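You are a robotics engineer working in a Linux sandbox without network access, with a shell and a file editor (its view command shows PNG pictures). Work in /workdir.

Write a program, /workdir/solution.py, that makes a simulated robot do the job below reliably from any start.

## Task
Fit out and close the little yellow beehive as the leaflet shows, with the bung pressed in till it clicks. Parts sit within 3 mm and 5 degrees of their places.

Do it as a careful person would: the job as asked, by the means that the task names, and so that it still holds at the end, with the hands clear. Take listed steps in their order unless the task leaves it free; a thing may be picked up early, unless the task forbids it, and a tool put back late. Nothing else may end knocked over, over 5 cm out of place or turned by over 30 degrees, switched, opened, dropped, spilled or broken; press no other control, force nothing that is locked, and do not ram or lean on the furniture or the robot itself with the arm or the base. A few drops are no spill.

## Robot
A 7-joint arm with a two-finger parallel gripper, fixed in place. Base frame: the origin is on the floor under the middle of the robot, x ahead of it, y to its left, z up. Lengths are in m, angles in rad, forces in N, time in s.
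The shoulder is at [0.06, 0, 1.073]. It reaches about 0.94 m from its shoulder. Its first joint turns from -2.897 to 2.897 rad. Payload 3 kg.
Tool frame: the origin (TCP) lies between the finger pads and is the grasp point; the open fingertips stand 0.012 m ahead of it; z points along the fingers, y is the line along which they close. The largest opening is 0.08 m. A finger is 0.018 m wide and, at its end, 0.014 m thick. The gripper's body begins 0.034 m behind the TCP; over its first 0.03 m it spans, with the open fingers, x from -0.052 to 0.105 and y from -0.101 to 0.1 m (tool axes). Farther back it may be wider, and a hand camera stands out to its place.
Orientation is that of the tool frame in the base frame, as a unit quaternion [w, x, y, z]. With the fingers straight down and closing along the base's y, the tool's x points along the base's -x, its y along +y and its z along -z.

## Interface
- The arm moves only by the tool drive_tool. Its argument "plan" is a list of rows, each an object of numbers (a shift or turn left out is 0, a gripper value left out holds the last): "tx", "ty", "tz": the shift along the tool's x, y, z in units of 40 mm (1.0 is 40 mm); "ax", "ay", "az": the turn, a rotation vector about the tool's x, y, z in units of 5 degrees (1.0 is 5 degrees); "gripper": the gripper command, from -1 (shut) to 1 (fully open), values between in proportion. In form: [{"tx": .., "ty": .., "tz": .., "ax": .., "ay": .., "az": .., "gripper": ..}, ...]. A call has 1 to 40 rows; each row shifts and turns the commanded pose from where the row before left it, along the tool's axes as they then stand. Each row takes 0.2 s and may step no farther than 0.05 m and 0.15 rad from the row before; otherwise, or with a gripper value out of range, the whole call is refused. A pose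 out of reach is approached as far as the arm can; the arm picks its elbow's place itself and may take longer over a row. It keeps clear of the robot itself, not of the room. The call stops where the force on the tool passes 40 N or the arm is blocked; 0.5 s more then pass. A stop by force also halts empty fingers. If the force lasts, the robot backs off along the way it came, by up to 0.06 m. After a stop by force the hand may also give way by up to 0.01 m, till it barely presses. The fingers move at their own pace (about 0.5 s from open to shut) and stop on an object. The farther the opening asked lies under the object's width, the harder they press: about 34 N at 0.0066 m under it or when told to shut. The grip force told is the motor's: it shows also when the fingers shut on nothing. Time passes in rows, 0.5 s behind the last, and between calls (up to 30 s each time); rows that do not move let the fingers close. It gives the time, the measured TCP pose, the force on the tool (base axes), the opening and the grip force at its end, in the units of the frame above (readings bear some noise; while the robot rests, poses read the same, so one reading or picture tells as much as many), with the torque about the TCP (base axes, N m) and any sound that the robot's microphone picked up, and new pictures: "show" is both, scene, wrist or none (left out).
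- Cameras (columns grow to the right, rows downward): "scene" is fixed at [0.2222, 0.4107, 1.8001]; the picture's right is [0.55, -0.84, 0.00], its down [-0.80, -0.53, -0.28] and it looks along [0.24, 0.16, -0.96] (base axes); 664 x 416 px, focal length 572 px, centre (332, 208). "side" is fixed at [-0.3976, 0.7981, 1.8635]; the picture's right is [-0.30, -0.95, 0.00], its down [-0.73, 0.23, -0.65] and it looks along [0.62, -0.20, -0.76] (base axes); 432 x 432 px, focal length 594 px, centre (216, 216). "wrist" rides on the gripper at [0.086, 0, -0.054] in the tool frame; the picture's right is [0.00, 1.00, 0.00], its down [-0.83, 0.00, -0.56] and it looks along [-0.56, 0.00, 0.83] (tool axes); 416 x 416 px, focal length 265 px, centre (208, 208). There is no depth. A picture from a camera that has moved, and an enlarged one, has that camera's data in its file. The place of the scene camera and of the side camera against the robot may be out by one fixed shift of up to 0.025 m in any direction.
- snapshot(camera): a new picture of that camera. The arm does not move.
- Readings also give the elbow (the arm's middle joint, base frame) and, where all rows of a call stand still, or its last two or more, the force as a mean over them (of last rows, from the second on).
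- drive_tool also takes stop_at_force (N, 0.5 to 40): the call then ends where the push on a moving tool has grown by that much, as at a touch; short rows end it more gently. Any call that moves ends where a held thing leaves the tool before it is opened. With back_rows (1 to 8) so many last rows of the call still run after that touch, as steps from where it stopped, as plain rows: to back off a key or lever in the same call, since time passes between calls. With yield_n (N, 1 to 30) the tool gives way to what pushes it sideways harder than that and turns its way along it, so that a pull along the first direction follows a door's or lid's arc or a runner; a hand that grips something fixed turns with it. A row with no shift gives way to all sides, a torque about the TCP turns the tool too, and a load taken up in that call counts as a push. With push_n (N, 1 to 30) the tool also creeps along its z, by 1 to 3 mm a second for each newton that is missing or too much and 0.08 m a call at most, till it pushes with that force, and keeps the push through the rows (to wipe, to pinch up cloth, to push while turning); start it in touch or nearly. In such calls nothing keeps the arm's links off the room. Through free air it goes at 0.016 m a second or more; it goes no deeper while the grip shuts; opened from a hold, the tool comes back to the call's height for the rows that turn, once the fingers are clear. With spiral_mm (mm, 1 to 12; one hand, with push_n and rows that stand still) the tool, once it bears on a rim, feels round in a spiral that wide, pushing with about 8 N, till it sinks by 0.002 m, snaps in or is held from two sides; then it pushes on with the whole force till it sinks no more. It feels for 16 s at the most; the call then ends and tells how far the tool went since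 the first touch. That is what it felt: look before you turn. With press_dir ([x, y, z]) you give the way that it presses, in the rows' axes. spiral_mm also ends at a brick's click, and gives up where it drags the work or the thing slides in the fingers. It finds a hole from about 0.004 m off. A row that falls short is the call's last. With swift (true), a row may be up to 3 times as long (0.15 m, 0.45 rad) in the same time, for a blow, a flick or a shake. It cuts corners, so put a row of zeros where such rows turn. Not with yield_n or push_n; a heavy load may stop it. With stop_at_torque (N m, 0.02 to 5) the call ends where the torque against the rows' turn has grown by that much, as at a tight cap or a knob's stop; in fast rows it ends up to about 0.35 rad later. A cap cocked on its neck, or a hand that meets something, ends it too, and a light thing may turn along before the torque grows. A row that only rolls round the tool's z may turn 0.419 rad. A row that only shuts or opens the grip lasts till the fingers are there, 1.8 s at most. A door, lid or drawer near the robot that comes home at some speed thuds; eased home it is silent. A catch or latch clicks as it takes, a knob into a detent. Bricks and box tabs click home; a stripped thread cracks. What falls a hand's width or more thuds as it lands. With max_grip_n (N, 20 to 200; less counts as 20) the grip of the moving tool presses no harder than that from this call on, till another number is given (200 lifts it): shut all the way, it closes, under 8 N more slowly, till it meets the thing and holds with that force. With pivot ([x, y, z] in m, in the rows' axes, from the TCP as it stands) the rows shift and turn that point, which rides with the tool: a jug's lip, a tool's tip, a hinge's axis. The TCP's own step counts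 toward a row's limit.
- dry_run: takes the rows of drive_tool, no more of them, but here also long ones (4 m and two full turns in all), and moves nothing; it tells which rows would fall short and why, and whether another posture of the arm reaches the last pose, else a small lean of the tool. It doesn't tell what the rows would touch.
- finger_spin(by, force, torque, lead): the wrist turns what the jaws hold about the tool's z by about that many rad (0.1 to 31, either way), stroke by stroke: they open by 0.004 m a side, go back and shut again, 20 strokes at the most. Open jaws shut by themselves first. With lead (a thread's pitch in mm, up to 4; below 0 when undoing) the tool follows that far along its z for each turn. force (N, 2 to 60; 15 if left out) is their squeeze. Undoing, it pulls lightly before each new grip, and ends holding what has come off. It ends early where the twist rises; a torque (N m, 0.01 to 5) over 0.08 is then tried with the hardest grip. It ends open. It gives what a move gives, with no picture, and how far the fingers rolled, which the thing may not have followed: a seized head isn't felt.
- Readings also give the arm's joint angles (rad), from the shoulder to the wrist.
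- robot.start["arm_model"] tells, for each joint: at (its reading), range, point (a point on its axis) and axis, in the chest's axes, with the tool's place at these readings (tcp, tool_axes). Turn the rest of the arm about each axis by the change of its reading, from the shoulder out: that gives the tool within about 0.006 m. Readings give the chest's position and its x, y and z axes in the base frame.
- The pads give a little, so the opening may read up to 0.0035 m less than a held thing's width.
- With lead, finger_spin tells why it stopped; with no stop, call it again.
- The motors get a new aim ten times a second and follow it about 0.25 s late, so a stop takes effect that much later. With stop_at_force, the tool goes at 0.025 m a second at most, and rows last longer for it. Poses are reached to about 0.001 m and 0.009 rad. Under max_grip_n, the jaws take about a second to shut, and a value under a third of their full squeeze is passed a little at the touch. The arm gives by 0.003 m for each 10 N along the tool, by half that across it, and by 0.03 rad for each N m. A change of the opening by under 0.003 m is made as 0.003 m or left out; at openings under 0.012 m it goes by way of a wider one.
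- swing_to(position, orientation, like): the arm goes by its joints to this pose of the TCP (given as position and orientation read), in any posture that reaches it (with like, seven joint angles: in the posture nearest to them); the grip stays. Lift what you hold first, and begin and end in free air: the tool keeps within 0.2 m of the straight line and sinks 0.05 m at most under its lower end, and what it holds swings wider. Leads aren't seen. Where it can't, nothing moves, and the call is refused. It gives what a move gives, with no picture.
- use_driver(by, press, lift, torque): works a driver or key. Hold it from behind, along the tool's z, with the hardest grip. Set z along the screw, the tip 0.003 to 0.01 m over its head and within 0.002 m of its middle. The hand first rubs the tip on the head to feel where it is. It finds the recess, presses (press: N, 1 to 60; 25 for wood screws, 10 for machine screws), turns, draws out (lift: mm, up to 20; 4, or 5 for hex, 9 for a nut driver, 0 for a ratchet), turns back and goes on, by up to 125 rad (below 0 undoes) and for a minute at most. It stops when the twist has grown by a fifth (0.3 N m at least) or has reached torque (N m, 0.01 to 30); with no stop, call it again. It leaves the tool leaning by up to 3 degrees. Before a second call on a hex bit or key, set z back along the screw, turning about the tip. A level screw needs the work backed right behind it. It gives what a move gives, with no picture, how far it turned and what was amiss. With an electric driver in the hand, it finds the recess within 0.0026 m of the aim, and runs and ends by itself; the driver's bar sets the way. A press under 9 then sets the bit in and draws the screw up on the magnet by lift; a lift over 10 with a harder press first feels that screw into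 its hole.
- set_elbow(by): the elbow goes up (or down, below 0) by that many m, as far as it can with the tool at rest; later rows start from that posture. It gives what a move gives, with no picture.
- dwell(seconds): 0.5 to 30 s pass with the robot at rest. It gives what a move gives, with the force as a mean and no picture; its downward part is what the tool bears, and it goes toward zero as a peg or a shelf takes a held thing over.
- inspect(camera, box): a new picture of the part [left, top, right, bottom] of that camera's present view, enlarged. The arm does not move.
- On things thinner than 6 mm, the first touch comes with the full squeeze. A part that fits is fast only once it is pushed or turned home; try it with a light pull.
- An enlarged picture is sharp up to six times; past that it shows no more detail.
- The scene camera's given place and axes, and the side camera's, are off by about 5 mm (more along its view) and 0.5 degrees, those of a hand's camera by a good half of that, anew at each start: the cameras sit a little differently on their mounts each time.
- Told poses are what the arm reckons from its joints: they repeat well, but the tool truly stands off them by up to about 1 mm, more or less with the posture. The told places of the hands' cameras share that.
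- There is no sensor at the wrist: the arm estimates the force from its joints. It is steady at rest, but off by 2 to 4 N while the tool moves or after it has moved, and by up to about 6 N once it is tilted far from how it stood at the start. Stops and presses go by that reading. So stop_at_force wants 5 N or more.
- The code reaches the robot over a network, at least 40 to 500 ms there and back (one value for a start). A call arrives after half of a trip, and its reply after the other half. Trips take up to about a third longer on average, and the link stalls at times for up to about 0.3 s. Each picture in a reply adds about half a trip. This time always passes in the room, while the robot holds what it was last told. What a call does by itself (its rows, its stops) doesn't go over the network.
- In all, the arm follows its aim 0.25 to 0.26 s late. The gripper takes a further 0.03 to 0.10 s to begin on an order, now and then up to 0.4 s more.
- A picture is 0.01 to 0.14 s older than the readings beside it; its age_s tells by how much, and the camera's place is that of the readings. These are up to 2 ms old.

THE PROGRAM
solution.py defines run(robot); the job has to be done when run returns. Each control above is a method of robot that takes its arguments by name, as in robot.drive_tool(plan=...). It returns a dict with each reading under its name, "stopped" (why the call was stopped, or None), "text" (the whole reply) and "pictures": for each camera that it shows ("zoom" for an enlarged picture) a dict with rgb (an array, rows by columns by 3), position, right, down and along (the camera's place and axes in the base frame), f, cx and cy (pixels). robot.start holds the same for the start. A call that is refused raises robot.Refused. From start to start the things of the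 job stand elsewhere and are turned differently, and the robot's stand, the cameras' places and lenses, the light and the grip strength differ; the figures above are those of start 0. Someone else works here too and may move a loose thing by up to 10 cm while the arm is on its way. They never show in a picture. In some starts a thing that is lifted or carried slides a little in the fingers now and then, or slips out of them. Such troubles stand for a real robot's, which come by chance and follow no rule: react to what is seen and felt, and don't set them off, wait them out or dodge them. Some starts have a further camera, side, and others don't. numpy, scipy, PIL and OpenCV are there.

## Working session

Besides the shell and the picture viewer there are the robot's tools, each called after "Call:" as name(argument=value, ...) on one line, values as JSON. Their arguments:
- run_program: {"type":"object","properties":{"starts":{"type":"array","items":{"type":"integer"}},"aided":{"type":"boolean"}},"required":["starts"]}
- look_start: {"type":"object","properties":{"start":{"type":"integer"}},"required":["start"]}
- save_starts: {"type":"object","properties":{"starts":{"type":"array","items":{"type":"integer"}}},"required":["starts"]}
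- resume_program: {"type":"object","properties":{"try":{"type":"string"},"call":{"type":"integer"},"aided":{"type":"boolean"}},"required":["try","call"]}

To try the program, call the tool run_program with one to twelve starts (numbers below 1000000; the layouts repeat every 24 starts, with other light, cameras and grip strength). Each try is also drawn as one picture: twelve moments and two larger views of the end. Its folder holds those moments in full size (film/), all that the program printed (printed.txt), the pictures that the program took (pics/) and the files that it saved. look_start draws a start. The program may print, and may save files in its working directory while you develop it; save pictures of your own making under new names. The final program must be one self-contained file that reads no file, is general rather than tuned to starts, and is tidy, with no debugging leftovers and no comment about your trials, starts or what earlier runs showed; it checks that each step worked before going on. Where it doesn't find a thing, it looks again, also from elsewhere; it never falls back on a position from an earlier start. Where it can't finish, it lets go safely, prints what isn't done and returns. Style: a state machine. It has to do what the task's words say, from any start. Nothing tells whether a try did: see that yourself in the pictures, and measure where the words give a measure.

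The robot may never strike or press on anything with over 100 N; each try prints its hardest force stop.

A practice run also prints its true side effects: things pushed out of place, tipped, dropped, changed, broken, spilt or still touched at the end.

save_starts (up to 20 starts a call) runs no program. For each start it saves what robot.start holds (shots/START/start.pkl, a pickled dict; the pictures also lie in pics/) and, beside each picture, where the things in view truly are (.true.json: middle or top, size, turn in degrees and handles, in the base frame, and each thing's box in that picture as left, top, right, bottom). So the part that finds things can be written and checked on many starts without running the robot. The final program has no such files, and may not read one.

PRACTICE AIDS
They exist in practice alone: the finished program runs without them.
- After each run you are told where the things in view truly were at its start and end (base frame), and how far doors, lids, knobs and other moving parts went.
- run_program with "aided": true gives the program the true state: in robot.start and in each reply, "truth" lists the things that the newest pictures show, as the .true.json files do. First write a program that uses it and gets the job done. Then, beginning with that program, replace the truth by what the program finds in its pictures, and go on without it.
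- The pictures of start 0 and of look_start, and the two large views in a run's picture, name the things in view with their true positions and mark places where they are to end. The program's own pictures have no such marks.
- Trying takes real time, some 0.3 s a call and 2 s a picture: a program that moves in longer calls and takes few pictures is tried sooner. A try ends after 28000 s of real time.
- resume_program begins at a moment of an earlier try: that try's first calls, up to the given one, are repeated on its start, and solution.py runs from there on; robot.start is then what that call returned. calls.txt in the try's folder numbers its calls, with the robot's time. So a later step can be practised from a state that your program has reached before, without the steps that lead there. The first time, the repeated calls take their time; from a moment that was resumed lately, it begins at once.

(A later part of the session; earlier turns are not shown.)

```bash
cd /workdir; ls; wc -l src/*; cat src/00_header* src/10_geometry* src/20_shapes*
```

```text
dev
pics
runs
shots
solution.py
src
src_bak1
src_bak2
src_bak3
src_bak4
src_bak5
start0
    16 src/00_header.py
   163 src/10_geometry.py
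   148 src/20_shapes.py
   334 src/30_vision.py
   259 src/35_lost.py
   258 src/40_arm.py
   237 src/50_bench.py
   342 src/60_steps.py
   562 src/70_machine.py
  2319 total
"""Fit out and close the little yellow beehive."""

import itertools
from collections import Counter
from contextlib import contextmanager
from dataclasses import dataclass, replace
from enum import Enum
from functools import lru_cache

import cv2
import numpy as np
from scipy import fft, ndimage
from scipy.optimize import least_squares
from scipy.spatial import ConvexHull
from scipy.spatial.transform import Rotation

MM = 1e-3
DEG = np.pi / 180


# ----------------------------------------------------------------------------
# Poses (4 x 4 matrices) and boxes ([low corner, high corner])
# ----------------------------------------------------------------------------

def first(pair):
    return pair[0]


def second(pair):
    return pair[1]


def pose(rotation=None, position=(0, 0, 0)):
    T = np.eye(4)
    if rotation is not None:
        T[:3, :3] = rotation
    T[:3, 3] = position
    return T


def shift(x=0.0, y=0.0, z=0.0):
    return pose(None, (x, y, z))


def turn(x=0.0, y=0.0, z=0.0):
    return pose(Rotation.from_rotvec([x, y, z]).as_matrix())


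def upright(position, yaw):
    return shift(*position) @ turn(z=yaw)


def inverse(T):
    return np.linalg.inv(T)


def apply(T, points):
    return np.asarray(points) @ T[:3, :3].T + T[:3, 3]


def yaw_of(T):
    return np.arctan2(T[1, 0], T[0, 0])


def lean_of(T):
    return np.arccos(np.clip(T[2, 2], -1, 1))


def unit(vector):
    return vector / np.linalg.norm(vector)


def rotvec(R):
    return Rotation.from_matrix(R).as_rotvec()


def wrap(angle, period=2 * np.pi):
    return (angle + period / 2) % period - period / 2


def at_mm(*place):
    return shift(*np.array(place) * MM)


def nudged(T, axes, change):
    """T after a shift and a turn (six numbers) along and about the frame `axes`."""
    return axes @ shift(*change[:3]) @ turn(*change[3:]) @ inverse(axes) @ T


def offset(T, reference):
    """Shift and turn (six numbers) of T in the frame `reference`."""
    relative = inverse(reference) @ T
    return np.r_[relative[:3, 3], rotvec(relative[:3, :3])]


def angle_between(A, B):
    return np.linalg.norm(offset(A, B)[3:])


def between(A, B, share):
    """The pose that share of the way from A to B."""
    rotation = turn(*share * rotvec(A[:3, :3].T @ B[:3, :3]))[:3, :3]
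    return pose(A[:3, :3] @ rotation, A[:3, 3] + share * (B[:3, 3] - A[:3, 3]))


def raised(T, by):
    return shift(z=by) @ T


def plumb(T):
    """The frame T turned about its y till its z points as straight down as it can; as it is if its y is steep."""
    across = T[:3, 1]
    down = unit(across[2] * across - [0, 0, 1]) if abs(across[2]) < 0.7 else T[:3, 2]
    return pose(np.c_[np.cross(across, down), across, down], T[:3, 3])


def boxes_mm(*spans):
    """Boxes from rows of (x0, x1, y0, y1, z0, z1) in mm."""
    spans = np.sort(np.array(spans, float).reshape(-1, 3, 2), axis=2)
    return spans.transpose(0, 2, 1) * MM


def entering(starts, rays, boxes):
    """After how many of its lengths each ray meets the first of the boxes (infinite if it meets none)."""
    rays = np.where(np.abs(rays) < 1e-9, 1e-9, rays)[..., None, :]
    low = (boxes[:, 0] + 2e-5 - starts[..., None, :]) / rays
    high = (boxes[:, 1] - 2e-5 - starts[..., None, :]) / rays
    enter, leave = np.minimum(low, high).max(-1), np.maximum(low, high).min(-1)
    return np.where((enter < leave) & (leave > 0), enter, np.inf).min(-1)


def cast(starts, rays, solids):
    """The same for a list of (pose, boxes)."""
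    return np.min([entering(apply(inverse(T), starts), rays @ T[:3, :3], boxes) for T, boxes in solids], axis=0)


def hidden(points, eye, boxes):
    """Which points have one of the boxes between them and the eye."""
    return entering(points, eye - points, boxes) < 1


def lowest(T, boxes):
    middles, halves = apply(T, boxes.mean(1)), (boxes[:, 1] - boxes[:, 0]) / 2
    return (middles[:, 2] - halves @ np.abs(T[2, :3])).min()


class Obstacles:
    """A list of (pose, boxes), laid out for measuring the room that is left beside them."""

    def __init__(self, solids):
        self.axes = np.concatenate([np.tile(T[:3, :3].T, (len(boxes), 1, 1)) for T, boxes in solids])
        self.middles = np.concatenate([apply(T, boxes.mean(1)) for T, boxes in solids])
        self.halves = np.concatenate([boxes[:, 1] - boxes[:, 0] for _, boxes in solids]) / 2

    def clearance(self, T, boxes):
        """The least distance of boxes at T from them, by separating axes (below 0: they overlap)."""
        theirs, middles = self.axes @ T[:3, :3], (self.middles - T[:3, 3]) @ T[:3, :3]
        ours = np.broadcast_to(np.eye(3), theirs.shape)
        axes = np.hstack([ours, theirs, np.cross(ours[:, :, None], theirs[:, None]).reshape(-1, 9, 3)])
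        length = np.linalg.norm(axes, axis=2, keepdims=True)
        axes = np.where(length > 1e-3, axes / np.maximum(length, 1e-3), (1, 0, 0))
        apart = (np.abs(axes @ boxes.mean(1).T - axes @ middles[..., None])
                 - np.abs(axes) @ (boxes[:, 1] - boxes[:, 0]).T / 2
                 - np.abs(axes @ theirs.transpose(0, 2, 1)) @ self.halves[..., None])
        return apart.max(1).min()

    def distance(self, points):
        """The least distance of the points from them."""
        local = (points - self.middles[:, None]) @ self.axes.transpose(0, 2, 1)
        return np.linalg.norm(np.maximum(np.abs(local) - self.halves[:, None], 0), axis=2).min()


def distance(points, T, boxes):
    """Distance of each point from a set of boxes."""
    local = apply(inverse(T), points)[:, None]
    outside = np.maximum(np.maximum(boxes[None, :, 0] - local, local - boxes[None, :, 1]), 0)
    return np.linalg.norm(outside, axis=2).min(1)


# ----------------------------------------------------------------------------
# The kit. Each shape has its origin under its middle, z up; measures are in mm.
# ----------------------------------------------------------------------------

class Shape:
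    """A body made of boxes, with points along its edges and the coloured face it is found by.

    rings: round edges as (radius, height). face: a level face as (colour, height, outline),
    the outline being a radius or a list of (x0, x1, y0, y1). hull: its boxes for collisions.
    blind: boxes that hide edges and have none. symmetry: how often it looks alike in a full turn.
    reversible: whether it looks alike upside down.
    """

    def __init__(self, spans, face=None, rings=(), hull=None, blind=(), step=3.0, least=1, symmetry=2, reversible=False):
        self.boxes = boxes_mm(*spans, *blind)
        self.hull = self.boxes if hull is None else boxes_mm(*hull)
        self.face, self.symmetry, self.reversible = face, symmetry, reversible
        self.low, self.high = self.hull[:, 0].min(0), self.hull[:, 1].max(0)
        self.middle = (self.low + self.high) / 2
        self.radius = np.linalg.norm(self.high - self.low) / 2
        edges = list(self._box_edges(boxes_mm(*spans), step * MM, least))
        for radius, height in rings:
            angle = np.arange(0, 2 * np.pi, step / 2 / radius)
            c, s, zero = np.cos(angle), np.sin(angle), np.zeros_like(angle)
            level = np.c_[zero, zero, zero + (1 if height == max(h for _, h in rings) else -1)]
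            edges.append((np.c_[radius * c, radius * s, zero + height] * MM, np.c_[-s, c, zero],
                          np.stack([level, np.c_[c, s, zero]], axis=1)))
        self.points, self.tangents, self.faces = (np.concatenate(part) for part in zip(*edges))

    def corners(self, T, margin=0.0):
        return apply(T, list(itertools.product(*zip(self.low - margin, self.high + margin))))

    def alike(self, T):
        """The poses in which it looks as it does at T."""
        ways_up = [T, T @ shift(z=self.high[2]) @ turn(x=np.pi)] if self.reversible else [T]
        return [P @ turn(z=2 * np.pi * k / self.symmetry) for P in ways_up for k in range(self.symmetry)]

    def skin(self):
        """Points spread over its hull, each with its outward normal scaled by the area that it stands for."""
        points, areas, axes = [], [], np.eye(3)
        for box, along, side in itertools.product(self.hull, range(3), (0, 1)):
            size = box[1] - box[0]
            counts = np.where(axes[along], 1, np.ceil(size * 5 / self.radius)).astype(int)
            shares = (np.indices(counts).reshape(3, -1).T + 0.5) / counts
            shares[:, along] = side
            points.append(box[0] + shares * size)
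            areas.append(np.tile((2 * side - 1) * axes[along] * size.prod() / size[along] / len(shares), (len(shares), 1)))
        points, areas = np.vstack(points), np.vstack(areas)
        outside = distance(points + MM * np.sign(areas), np.eye(4), self.hull) > 0
        return points[outside], areas[outside]

    def _box_edges(self, boxes, step, least):
        """Points along the outer edges of the boxes, with their directions and the normals of their two faces."""
        axes = np.eye(3)
        for box, along, i, j in itertools.product(boxes, range(3), (0, 1), (0, 1)):
            u, v = (along + 1) % 3, (along + 2) % 3
            count = max(least, int((box[1, along] - box[0, along]) / step))
            share = np.outer((np.arange(count) + 0.5) / count, axes[along]) + i * axes[u] + j * axes[v]
            points = box[0] + share * (box[1] - box[0])
            filled = 0
            for du, dv in itertools.product((-5e-5, 5e-5), repeat=2):
                probe = (points + du * axes[u] + dv * axes[v])[:, None]
                filled += ((probe > self.boxes[:, 0]) & (probe < self.boxes[:, 1])).all(2).any(1)
            keep = filled == 1
            faces = [(2 * i - 1) * axes[u], (2 * j - 1) * axes[v]]
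            yield points[keep], np.tile(axes[along], (keep.sum(), 1)), np.tile(faces, (keep.sum(), 1, 1))


def nearest_turn(poses, T):
    return min(poses, key=lambda P: angle_between(P, T))


def strayed(shape, A, B):
    """How far the shape's corners move from one pose to the other."""
    return np.linalg.norm(shape.corners(A) - shape.corners(B), axis=1).max()


NOTCH_X = (-80, -46, -12, 22)       # frame notches along the hive
SLOT_X = 46                         # excluder slot
CRADLE = (-30, -73)                 # the entrance block's place on the landing board
RACK_X = (-70.5, -23.5, 23.5, 70.5)  # frame notches along the frame holder


def notched_walls(half_length, floor, notches, half_width):
    """The two long walls of the hive or the frame holder, with notches for the frames' lugs."""
    cuts = sorted(x + side * half_width for x in notches for side in (-1, 1))
    ends = [-half_length] + cuts + [half_length]
    spans = []
    for s in (-1, 1):
        spans.append((-half_length, half_length, s * 56, s * 60, floor, 100))
        for k, (a, b) in enumerate(zip(ends, ends[1:])):
            spans.append((a, b, s * 48.2, s * 56, floor, 91 if k % 2 else 100))
    return spans


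def hive_shape():
    walls = notched_walls(109, 10, NOTCH_X, 8.8)
    spans = [span for span in walls if not (span[0] > 0 and span[1] == 109)]
    x = CRADLE[0]
    for s in (-1, 1):
        spans += [(NOTCH_X[-1] + 8.8, SLOT_X - 3.2, s * 48.2, s * 56, 10, 100),
                  (SLOT_X - 3.2, SLOT_X + 3.2, s * 52, s * 56, 10, 100),
                  (SLOT_X + 3.2, 109, s * 48.2, s * 56, 10, 100),
                  (s * 97.3, s * 109, -48.2, 48.2, 10, 100),
                  (x + s * 26.2, x + s * 32.4, -89.6, -60, 10, 16)]
    spans += [(-109, 109, -60, 60, 0, 10), (x - 45, x + 45, -96, -60, 0, 10),
              (x - 26.2, x + 26.2, -89.6, -86, 10, 13)]
    rim = [(-109, 109, 48, 60), (-109, 109, -60, -48), (-109, -97, -60, 60), (97, 109, -60, 60)]
    return Shape(spans, ("yellow", 100, rim),
                 hull=[(*wall, 0, 100) for wall in rim] + [(x - 45, x + 45, -96, -60, 0, 16), (-97, 97, -48, 48, 0, 10)],
                 symmetry=1)


def rack_shape(filled):
    """The frame holder with the top bars of the frames that hang at these places."""
    walls = [(-90, 90, 48, 60), (-90, 90, -60, -48)]
    bars = [(x - 8, x + 8, -55, 55) for x in filled]
    spans = notched_walls(90, 8, [x for x in RACK_X if x not in filled], 8.8) + [(-90, 90, -60, 60, 0, 8)]
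    return Shape(spans + [(*bar, 91, 99) for bar in bars], ("pale", 100, walls + bars),
                 hull=[(*wall, 0, 100) for wall in walls] + [(-90, 90, -48, 48, 0, 8)],
                 blind=[(x - 6, x + 6, -44, 44, 15, 92) for x in filled])


HIVE = hive_shape()
EMPTY_STAND = Shape([(-24, 24, -60, 60, 0, 22)], ("pale", 22, [(-24, 24, -60, 60)]))
FULL_STAND = Shape([(-24, 24, -60, 60, 0, 22)], ("white", 93, [(-2, 2, -51, 51)]), hull=[(-24, 24, -60, 60, 0, 22)],
                   blind=[(-6, 6, -52, 52, 22, 93)])
EXCLUDER = Shape([(-2.25, 2.25, -50.8, 50.8, 0, 88)], ("white", 88, [(-2, 2, -51, 51)]), step=5.0, least=14, reversible=True)
FEEDER = Shape([(-18.4, 18.4, -43.1, 43.1, 0, 3), (-17, 17, -5.95, 5.95, 3, 88),
                *[(s * 18.4, s * 20.3, -43.6, 43.6, 0, 66.3) for s in (-1, 1)],
                *[(-18.9, 18.9, s * 43.1, s * 45, 0, 66.3) for s in (-1, 1)]],
               ("blue", 55, [(-21, 21, -45, 45)]), hull=[(-21, 21, -45.5, 45.5, 0, 67), (-18, 18, -6, 6, 67, 88)])
FRAME = Shape([(-8.1, 8.1, -54.9, 54.9, 76, 83.9), (-5.9, 5.9, -43.8, 43.8, 0, 76)], ("pale", 84, [(-8, 8, -55, 55)]), least=14)
BLOCK = Shape([(-24.6, -7.2, -11.6, 11.6, 0, 22), (7.2, 24.6, -11.6, 11.6, 0, 22), (-7.2, 7.2, -11.6, 11.6, 9, 22)],
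              ("red", 18, [(-25, 25, -12, 12)]), hull=[(-25, 25, -12, 12, 0, 22)], step=1.5)
BOARD = Shape([(-109, 109, -60, 60, 0, 6), (-55.8, -42.4, -56, 56, 6, 20), (42.4, 55.8, -56, 56, 6, 20)],
              ("pale", 6, [(-109, 109, -60, 60)]), rings=[(13.5, 6.05)])
BUNG = Shape([], ("tan", 17, 18.5), rings=[(18.6, 17), (18.8, 6.3), (13.2, 0)], symmetry=24,
             hull=[(-18.5, 18.5, -9, 9, 0, 17.5), (-9, 9, -18.5, 18.5, 0, 17.5)],
             blind=[(-17, 17, -7, 7, 6.4, 16.9), (-7, 7, -17, 17, 6.4, 16.9), (-13, 13, -13, 13, 6.4, 16.9),
                    (-9, 9, -9, 9, 0.1, 6.4)])
ROOF = Shape([(-120.2, 120.2, -70.5, 70.5, 0, 36.5), (-49.2, 49.2, -9.8, 9.8, 36.5, 57)],
             ("white", 36, [(-120, 120, -71, 71)]), hull=[(-120.5, 120.5, -71.5, 71.5, 0, 37), (-50, 50, -10, 10, 37, 57)])
TABLE = Shape([(-3000, 3000, -3000, 3000, -100, 0)], step=1000)
LEAFLET = Shape([(-210, 210, 0, 1, 0, 297)], step=6.0, symmetry=1)
LEAFLET_LEAN = turn(x=-27 * DEG)
```

```bash
cd /workdir; cat src/60_steps*
```

```text
# ----------------------------------------------------------------------------
# The leaflet's steps, and how each part is held for its step
# ----------------------------------------------------------------------------

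@dataclass
class Grip:
    tool: np.ndarray    # the tool's pose in the part's frame
    entry: np.ndarray   # the same before the fingers close: in closing they may draw a light part over and turn it
    width: float
    wide: float         # the opening with which they come down
    cost: float
    play: float = 3.5 * MM  # how much wider than the part they open to let it go

    @property
    def loose(self):
        return max(self.width + self.play, 13 * MM)

    def holds(self, opening):
        """Whether the shut fingers stand as far apart as they should on the part, which may have stayed askew."""
        askew = 20 * MM * np.sin(angle_between(self.entry, self.tool))
        return max(self.width - 4.5 * MM, 2 * MM) < opening < self.width + askew + 2.5 * MM


def grips(spots, heading, width, depths, tilt, asides=(0,), skews=(0,), handicap=0.0):
    """Ways to pinch a part from its top, in mm and degrees; the first spot and depth and that tilt are best.

    spots: places on its top. heading: the camera's side. depths: how far down the fingertips reach.
    asides, skews: how far off centre and how far turned the fingers may come down.
    """
    options = []
    for (i, place), (j, depth), lean in itertools.product(enumerate(spots), enumerate(depths), range(-24, 51, 4)):
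        T = hand_pose(np.array(place) * MM, heading * DEG, lean * DEG) @ shift(z=-FINGER_TIP / 2)
        T = raised(T, (place[2] - depth) * MM - lowest(T, fingers(0)[:1]))
        for aside, skew in itertools.product(asides, skews):
            entry = nudged(T, at_mm(*place), [0, 0, 0, 0, 0, skew * DEG]) @ shift(y=aside * MM)
            wide = ((width + 26 * np.sin(abs(skew) * DEG)) / np.cos(skew * DEG) + 2 * abs(aside) + 12) * MM
            cost = handicap + 0.15 * i + 0.6 * j + ((lean - tilt) / 25) ** 2 + abs(aside) / 8 + abs(skew) / 20
            if wide < WIDE_OPEN + 5 * MM:
                options.append(Grip(T, entry, width * MM, min(wide, WIDE_OPEN), cost))
    return options


def pinches(spots, axis, width, play=3.5):
    """Ways to pinch a part that has fallen over: closing along this axis of it, at the spots (mm), from all round."""
    options, axes = [], np.eye(3)
    for place, angle, side, back in itertools.product(spots, np.arange(0, 360, 12) * DEG, (1, -1), (0, 4, 8)):
        across, ahead = side * axes[axis], apply(turn(*axes[axis] * angle), axes[axis - 1])
        T = pose(np.c_[np.cross(across, ahead), across, ahead], (np.array(place) - back * ahead) * MM)
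        options.append(Grip(T, T, width * MM, (width + 12) * MM, 1.5 + back / 8, play * MM))
    return options


@dataclass(eq=False)
class Step:
    """Putting a part on a seat. Places and heights are in mm from the seat."""
    part: Thing
    base: Thing                     # what it goes on or in
    seat: np.ndarray                # its pose there
    grips: list
    halts: tuple = ((0, 0, 20),)    # places from which to look on the way in
    mouths: tuple = (10,)           # heights at which it is steadied before it goes straight on down
    slack: float = 8                # held up higher than this, it has missed its seat
    drops: tuple = (0,)             # heights from which it may be let go where the fingers have no room lower down
    leans: tuple = (0,)             # the degrees by which it may lean when it is let go
    tolerance: float = 3.5          # seen farther from its seat than this, it is set right; most seats guide it home
    aside: bool = False             # whether it only moves the part about, to make room or to take it better
    again: bool = False             # whether the part is already there, but may have been dragged off its seat

    @property
    def goal(self):
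        return self.base.pose @ self.seat


def leaflet_steps(bench):
    """The steps in the leaflet's order."""
    hive, board = bench.hive, bench.board
    excluder_grips = grips([(0, 0, 88)], 90, 4, (20, 12), 12) + pinches([(0, 0, 79), (0, 38, 79)], 0, 4)
    feeder_grips = grips([(0, 0, 88)], 0, 12, (19, 12), 8)
    frame_grips = grips([(0, 0, 84)], 90, 16, (17, 12, 6), 10) + pinches([(0, 0, 80), (0, 24, 80), (0, 38, 80)], 0, 16)
    block_grips = grips([(0, -y, 22) for y in (2, 4, 6, 8, 10)], 90, 50, (13, 9), 24, (0, -11, 11))
    board_grips = grips([(x, y, 20) for y in (0, -20, -40) for x in (49, -49)], 90, 14, (13,), 4, (0, -12, 12))
    bung_grips = grips([(0, 0, 17.5)], 0, 37, (9.5,), 0, (0, -9, 9, -18, 18))
    roof_grips = grips([(0, 0, 57)], 0, 20, (19,), 8, (0, -12, 12))
    board_step = Step(board, hive, at_mm(0, 0, 100), board_grips, [(0, 0, 20)], [4], 4.5, tolerance=1.6)
    return [
        Step(bench.excluder, hive, at_mm(SLOT_X, 0, 10), excluder_grips, [(6, 0, 104)], [94]),
        Step(bench.feeder, hive, at_mm(73, 0, 10), feeder_grips, [(0, 0, 104)], [94, 3], tolerance=1.6),
        *[Step(frame, hive, at_mm(x, 0, 15), frame_grips, [(0, 0, 100), (0, 0, 20)], [11], 5, (0, 8, 14))
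          for frame, x in zip(bench.frames, NOTCH_X)],
        Step(bench.block, hive, at_mm(CRADLE[0], CRADLE[1] + 0.3, 10), block_grips, [(0, -4, 105)], [8], 2.2),
        board_step,
        Step(bench.bung, board, at_mm(0, 0, 0), bung_grips, [(0, 0, 36), (0, 0, 18)], [8], 3.5),
        replace(board_step, tolerance=1.9, again=True),
        Step(bench.roof, hive, at_mm(0, 0, 90), roof_grips, [(0, 0, 45)], [19, 3], 5, tolerance=1.6),
    ]


def spare_grips(bench):
    """Further grips that serve only to move things about on the table."""
    across = grips([(-x, 0, 22) for x in (0, 8, 16)], 0, 24, (15,), 0, (0, -12, 12, -24, 24), (0, -20, 20, -40, 40))
    cornerwise = [grip for skew in (-8, 8, -16, 16, -24, 24) for grip in grips(
        [(0, 0, 22)], 90 + skew, 50 * np.cos(skew * DEG) + 23 * np.sin(abs(skew) * DEG), (15,), 20, handicap=abs(skew) / 20)]
    by_lug_or_foot = pinches([(0, 54, 80), (0, -54, 80)], 2, 8, 26) + pinches([(0, 0, 6), (0, 34, 6)], 0, 12)
    return {
        **dict.fromkeys(bench.frames, by_lug_or_foot),
        bench.block: across + cornerwise + pinches([(0, 0, 11), (0, 7, 5), (0, 7, 17)], 0, 50)
                     + pinches([(0, 0, 12), (15, 0, 11)], 1, 23) + pinches([(16, 0, 11)], 2, 22),
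        bench.feeder: pinches([(0, 0, 79)], 1, 12) + pinches([(0, 34, 55), (0, 34, 12), (0, 0, 12)], 0, 41),
        bench.bung: pinches([(0, 0, 11.5), (0, 0, 8.5)], 0, 37),
        bench.rack: grips([(0, 54, 100), (0, -54, 100)], 0, 12, (20,), 4),
        bench.stand: grips([(0, y, 22) for y in (0, 25)], 90, 48, (15,), 4),
    }


@dataclass
class Plan:
    step: Step
    grip: Grip
    pick: np.ndarray    # the turn that makes the part lie the way round that the grip means
    place: np.ndarray   # its pose, so turned, against its seat when it is let go
    drop: float         # the same upward
    cost: float


EASY = 6.0      # a plan that costs no more than this needs no bettering
POSTURES = [np.eye(4), turn(x=np.pi / 2), turn(y=np.pi / 2), turn(x=np.pi)]     # upright, on a side, upside down


class Planner:
    def __init__(self, bench, steps):
        self.bench = bench
        self.setbacks = []      # poses of the tool from which taking a part has come to nothing
        self.handles = spare_grips(bench)
        for step in steps:
            if not step.again:
                self.handles[step.part] = step.grips + self.handles.get(step.part, [])

    def picks(self, part, T, options):
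        """(cost, grip, turn) for each of the grips with which the part can be taken at T, the best first."""
        bench, ways = self.bench, []
        obstacles, beside = bench.obstacles(part), Obstacles(bench.around(part))
        itself, bearing = Obstacles([(T, part.shape.hull)]), bench.arm.reach.bearing(T[:3, 3])
        for grip in options:
            tools = [(T @ spin @ grip.entry, spin) for spin in part.shape.alike(np.eye(4))]
            cost, tool, spin = min(((bench.strain(tool, grip.wide, obstacles, LIFT) + 0.2 * abs(wrap(yaw_of(tool) - bearing)),
                                     tool, spin) for tool, spin in tools), key=first)
            if np.isfinite(cost):
                cost += grip.cost + shortfall(itself.clearance(tool, HAND), 2 * MM, 8 * MM)
                cost += sum(1.5 * np.exp(-((offset(tool, P) / MM_DEG / 12) ** 2).sum()) for P in self.setbacks)
                if not np.allclose(grip.entry, grip.tool):
                    cost += shortfall(beside.clearance(tool @ inverse(grip.tool), part.shape.hull), 3 * MM, 10 * MM)
                hand = np.vstack([HAND, fingers(grip.wide)])
                if np.isfinite(cost) and all(solids.clearance(backed(tool, by), hand) > 0
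                                             for by in (0, 0.02, 0.05) for solids in (itself, obstacles)):
                    ways.append((cost, grip, spin))
        return sorted(ways, key=first)

    def seating(self, step, ways):
        """The best of the ways to take the part that also serves to seat it, or None."""
        bench, part, goal, best = self.bench, step.part, step.goal, None
        obstacles = bench.obstacles(part)
        for cost, grip, pick in ways:
            heading = yaw_of(part.pose @ pick @ grip.tool)
            spins = [pick] if part in bench.holders else part.shape.alike(np.eye(4))
            spins = [np.eye(4), turn(z=np.pi)] if step.aside and part.shape is BUNG else spins
            for drop, lean, spin in itertools.product(step.drops, step.leans, spins):
                total = cost + drop / 30 + abs(lean) / 12
                if best and total >= best.cost:
                    continue
                T = nudged(goal @ spin, goal @ spin @ grip.tool, [0, 0, 0, 0, lean * DEG, 0])
                T = raised(T, lowest(goal, part.shape.hull) - lowest(T, part.shape.hull))
                tool = raised(T @ grip.tool, drop * MM)
                total += bench.strain(tool, grip.loose, obstacles, LIFT) + 0.2 * abs(wrap(yaw_of(tool) - heading))
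                if total < (best.cost if best else np.inf):
                    best = Plan(step, grip, pick, inverse(goal) @ T, drop * MM, total)
        return best

    def free_places(self, part, T):
        """(room, pose) for the places on the table to which the part at T could be shifted."""
        bench, shape = self.bench, part.shape
        beside, core = Obstacles(bench.around(part)), (shape.corners(T) + apply(T, shape.middle)) / 2
        for x, y in itertools.product(np.arange(-0.6, 0.6, 0.025), repeat=2):
            way = shift(*bench.table.pose[:3, :2] @ (x, y))
            if bench.on_table(apply(way, core), 25 * MM):
                room = beside.clearance(way @ T, shape.hull)
                if room > 12 * MM:
                    yield room, way @ T

    def set_down(self, part, T, base=None, leans=(0,)):
        base = base or self.bench.table
        return Step(part, base, inverse(base.pose) @ T, self.handles[part], leans=leans, aside=True)

    def rests(self, part, posture, places=None):
        """Steps that set the part down in this posture, turned all ways, on free parts of the table or at the places.

        A part that has to be turned over may be let go leaning, as long as it is sure to fall into the posture.
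        """
        bench, shape = self.bench, part.shape
        if shape is FRAME and posture is POSTURES[0]:
            yield from self.hangings(part)
            return
        beside, rest = Obstacles(bench.around(part)), bench.table.pose @ raised(posture, -lowest(posture, shape.hull))
        size = np.ptp(shape.corners(posture), axis=0)
        most = 0.7 * np.arctan2(size[:2].min(), size[2]) / DEG
        if most < 12:
            return
        leans = sorted((lean for lean in np.arange(-45, 46, 7.5) if abs(lean) < most), key=abs)
        if abs(lean_of(part.pose) - lean_of(posture)) < 20 * DEG and places is None:
            leans = leans[:1]
        if places is None:
            places = [apply(T, shape.middle) for _, T in sorted(self.free_places(part, rest), key=lambda place: (
                0.1 * np.linalg.norm((place[1] - bench.hive.pose)[:3, 3]) - min(place[0], 0.07)))][::2][:45]
        for place, yaw in itertools.product(places, range(0, 180 if abs(posture[2, 2]) > 0.5 else 360, 45)):
            T = nudged(rest, middle_axes(shape, rest), [0, 0, 0, 0, 0, yaw * DEG])
            T = shift(*(place - apply(T, shape.middle))[:2]) @ T
            if beside.clearance(T, shape.hull) > 12 * MM:
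                yield self.set_down(part, T, leans=leans)

    def hangings(self, frame):
        """Steps that lay a frame's lugs on the walls of the holder or the hive, where it has room to swing down."""
        bench = self.bench
        beside = Obstacles(bench.around(frame))
        for base, x, side in itertools.product((bench.rack, bench.hive), (0, -12, 12, -24, 24, -36, 36, -48, 48, -60, 60),
                                               (1, -1)):
            lugs = base.pose @ at_mm(x, 0, 109)
            swing = [lugs @ turn(y=side * angle * DEG) @ at_mm(0, 0, -80) for angle in (-20, 0, 25, 50, 70, 90)]
            free = list(itertools.takewhile(lambda T: beside.clearance(T, FRAME.hull[1:]) > 2 * MM, swing))
            yield from (self.set_down(frame, T, base) for T in free[3:])

    def prospect(self, step, T):
        """The cost of the next move with the part at T: seating it or, if it lies over, turning it up on the spot."""
        part, lean = step.part, lean_of(T)
        if lean < 20 * DEG:
            plans = [self.seating(step, self.picks(part, T, step.grips))]
        else:
            ways = self.picks(part, T, self.handles[part])[:30]
            plans = [self.seating(rest, ways) for posture in POSTURES if 20 * DEG < lean - lean_of(posture) < 110 * DEG
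                     for rest in self.rests(part, posture, [apply(T, part.shape.middle)])]
        return min((plan.cost for plan in plans if plan), default=np.inf)

    def staging(self, step, limit):
        """A plan under this cost that sets the part down as upright as can be, and where it can be taken better."""
        part, lean, best = step.part, lean_of(step.part.pose), None
        ways = self.picks(part, part.pose, self.handles[part])[:60]
        for posture in POSTURES:
            gain = lean - lean_of(posture)
            for rest in self.rests(part, posture) if ways and -30 * DEG < gain < 125 * DEG else ():
                move = self.seating(rest, ways)
                if move and move.cost < limit:
                    after = 0 if rest.base is not self.bench.table else self.prospect(step, rest.goal)
                    cost = max(move.cost, min(after, EASY + 2) if gain > 60 * DEG else after)
                    if cost < limit:
                        best, limit = move, cost
                        if limit < max(ways[0][0] + 2, 3 if lean < 20 * DEG else EASY):
                            break
            if best:
                break
        return best

    def plan(self, step):
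        """A plan for the step, or else one that makes the step possible or easier; None if there is neither."""
        part = step.part
        best = self.seating(step, self.picks(part, part.pose, step.grips))
        if step.aside or part.shape is EXCLUDER or best and (best.cost < EASY or part.shape is FRAME):
            return best
        return self.staging(step, best.cost - 2 if best else np.inf) or best

    def pusher(self, part, direction, length):
        """(cost, first pose, last pose) of the shut fingers for pushing the part that far; None if they have no room."""
        bench, solid, options = self.bench, (part.pose, part.shape.hull), []
        obstacles, itself = bench.obstacles(part), Obstacles([solid])
        middle, heights = apply(part.pose, part.shape.middle), part.shape.corners(part.pose)[:, 2]
        bearing, hand = np.arctan2(direction[1], direction[0]), np.vstack([HAND, fingers(0)])
        for height, aside in itertools.product(np.linspace(heights.max() - 7 * MM, heights.min() + 7 * MM, 8),
                                               np.arange(-12, 13, 3) * MM):
            behind = apply(upright((*middle[:2], height), bearing), (-0.2, aside, 0))
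            spot = behind + direction * (cast(behind, direction, [solid]) - 14 * MM).clip(0, 1)
            for heading, tilt in itertools.product(np.arange(4) * np.pi / 2, np.array([0, 16, -16, 32]) * DEG):
                tool = hand_pose(spot, bearing + heading, tilt) @ shift(z=-FINGER_TIP / 2)
                if 0 < itself.clearance(shift(*-8 * MM * direction) @ tool, hand) < 20 * MM:
                    way = [shift(*direction * s) @ tool for s in (-8 * MM, length / 2, length + 3 * MM)]
                    if all(obstacles.clearance(backed(T, by), hand) > MM for T in way for by in (0, 0.03)):
                        cost = max(bench.strain(T, 0, obstacles, LIFT) for T in way)
                        options.append((cost + abs(aside) / 0.01 + (height - heights.min()) / 0.05, way[0], way[-1]))
        return min((option for option in options if np.isfinite(option[0])), key=first, default=None)

    def shove(self, part):
        """(first pose, last pose of the fingers, the part's new pose) for pushing it to where it can be taken; or None.

        On its way the part may brush along its neighbours.
        """
        bench, shape, T = self.bench, part.shape, part.pose
        beside = Obstacles(bench.around(part))
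        least = min(beside.clearance(T, shape.hull), 3 * MM) - 2.5 * MM
        along = min((T[:3, axis] for axis in np.argsort(shape.low - shape.high)[:2]), key=lambda v: round(abs(v[2]), 1))
        swings = np.array([0, 180, 90, -90, 45, -45, 135, -135]) * DEG
        directions = [apply(turn(z=swing), unit(along * [1, 1, 0])) for swing in swings]
        for length in np.arange(0.02, 0.11, 0.01):
            directions = [d for d in directions if beside.clearance(shift(*d * length) @ T, shape.hull) > least - length / 5
                          and bench.on_table(apply(T, shape.middle)[None] + d * length, 10 * MM)]
            for direction in directions:
                nearly = shift(*direction * (length - 5 * MM)) @ T
                if any(cost < EASY for cost, _, _ in self.picks(part, nearly, self.handles[part])):
                    way = self.pusher(part, direction, length)
                    if way:
                        return *way[1:], shift(*direction * length) @ T
        return None

    def parking(self, thing):
        """Steps that set a thing aside: on the table, the nearest first, and last on the crown board's battens."""
        bench, board = self.bench, self.bench.board
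        places = sorted((T for _, T in self.free_places(thing, thing.pose)),
                        key=lambda T: np.linalg.norm((T - thing.pose)[:3, 3]))
        steps = [self.set_down(thing, T) for T in places[1:60]]
        if thing is bench.rack and board.holder is bench.table and board.pose is not None:
            steps.append(self.set_down(thing, pose(thing.pose[:3, :3], apply(board.pose, (0, 0, BOARD.high[2]))), board))
        return steps

    @contextmanager
    def supposing(self, thing, T):
        """For the time being, take a thing on the table to be at T or, with None, gone."""
        home, thing.place = thing.place, None if T is None else inverse(self.bench.table.pose) @ T
        yield
        thing.place = home

    def clearing(self, step):
        """A step that moves a neighbour out of this step's way, or None."""
        bench, part = self.bench, step.part
        neighbours = [thing for thing in bench.loose if thing.holder is bench.table and thing is not part.root
                      and thing.pose is not None and lean_of(thing.pose) < 5 * DEG]
        for thing in sorted(neighbours, key=lambda t: distance(part.pose[None, :3, 3], t.pose, t.shape.hull)[0])[:2]:
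            with self.supposing(thing, None):
                ideal = self.plan(step)
                options = [grip for _, grip, _ in self.picks(part, part.pose, self.handles[part])]
            ways = self.picks(thing, thing.pose, self.handles[thing]) if ideal else []
            for aside in self.parking(thing) if ways else ():
                limit = max(ideal.cost + 2, EASY)
                with self.supposing(thing, aside.goal):
                    plan = any(cost < limit for cost, _, _ in self.picks(part, part.pose, options)) and self.plan(step)
                if plan and plan.cost < limit and self.seating(aside, ways):
                    return aside
        return None
```

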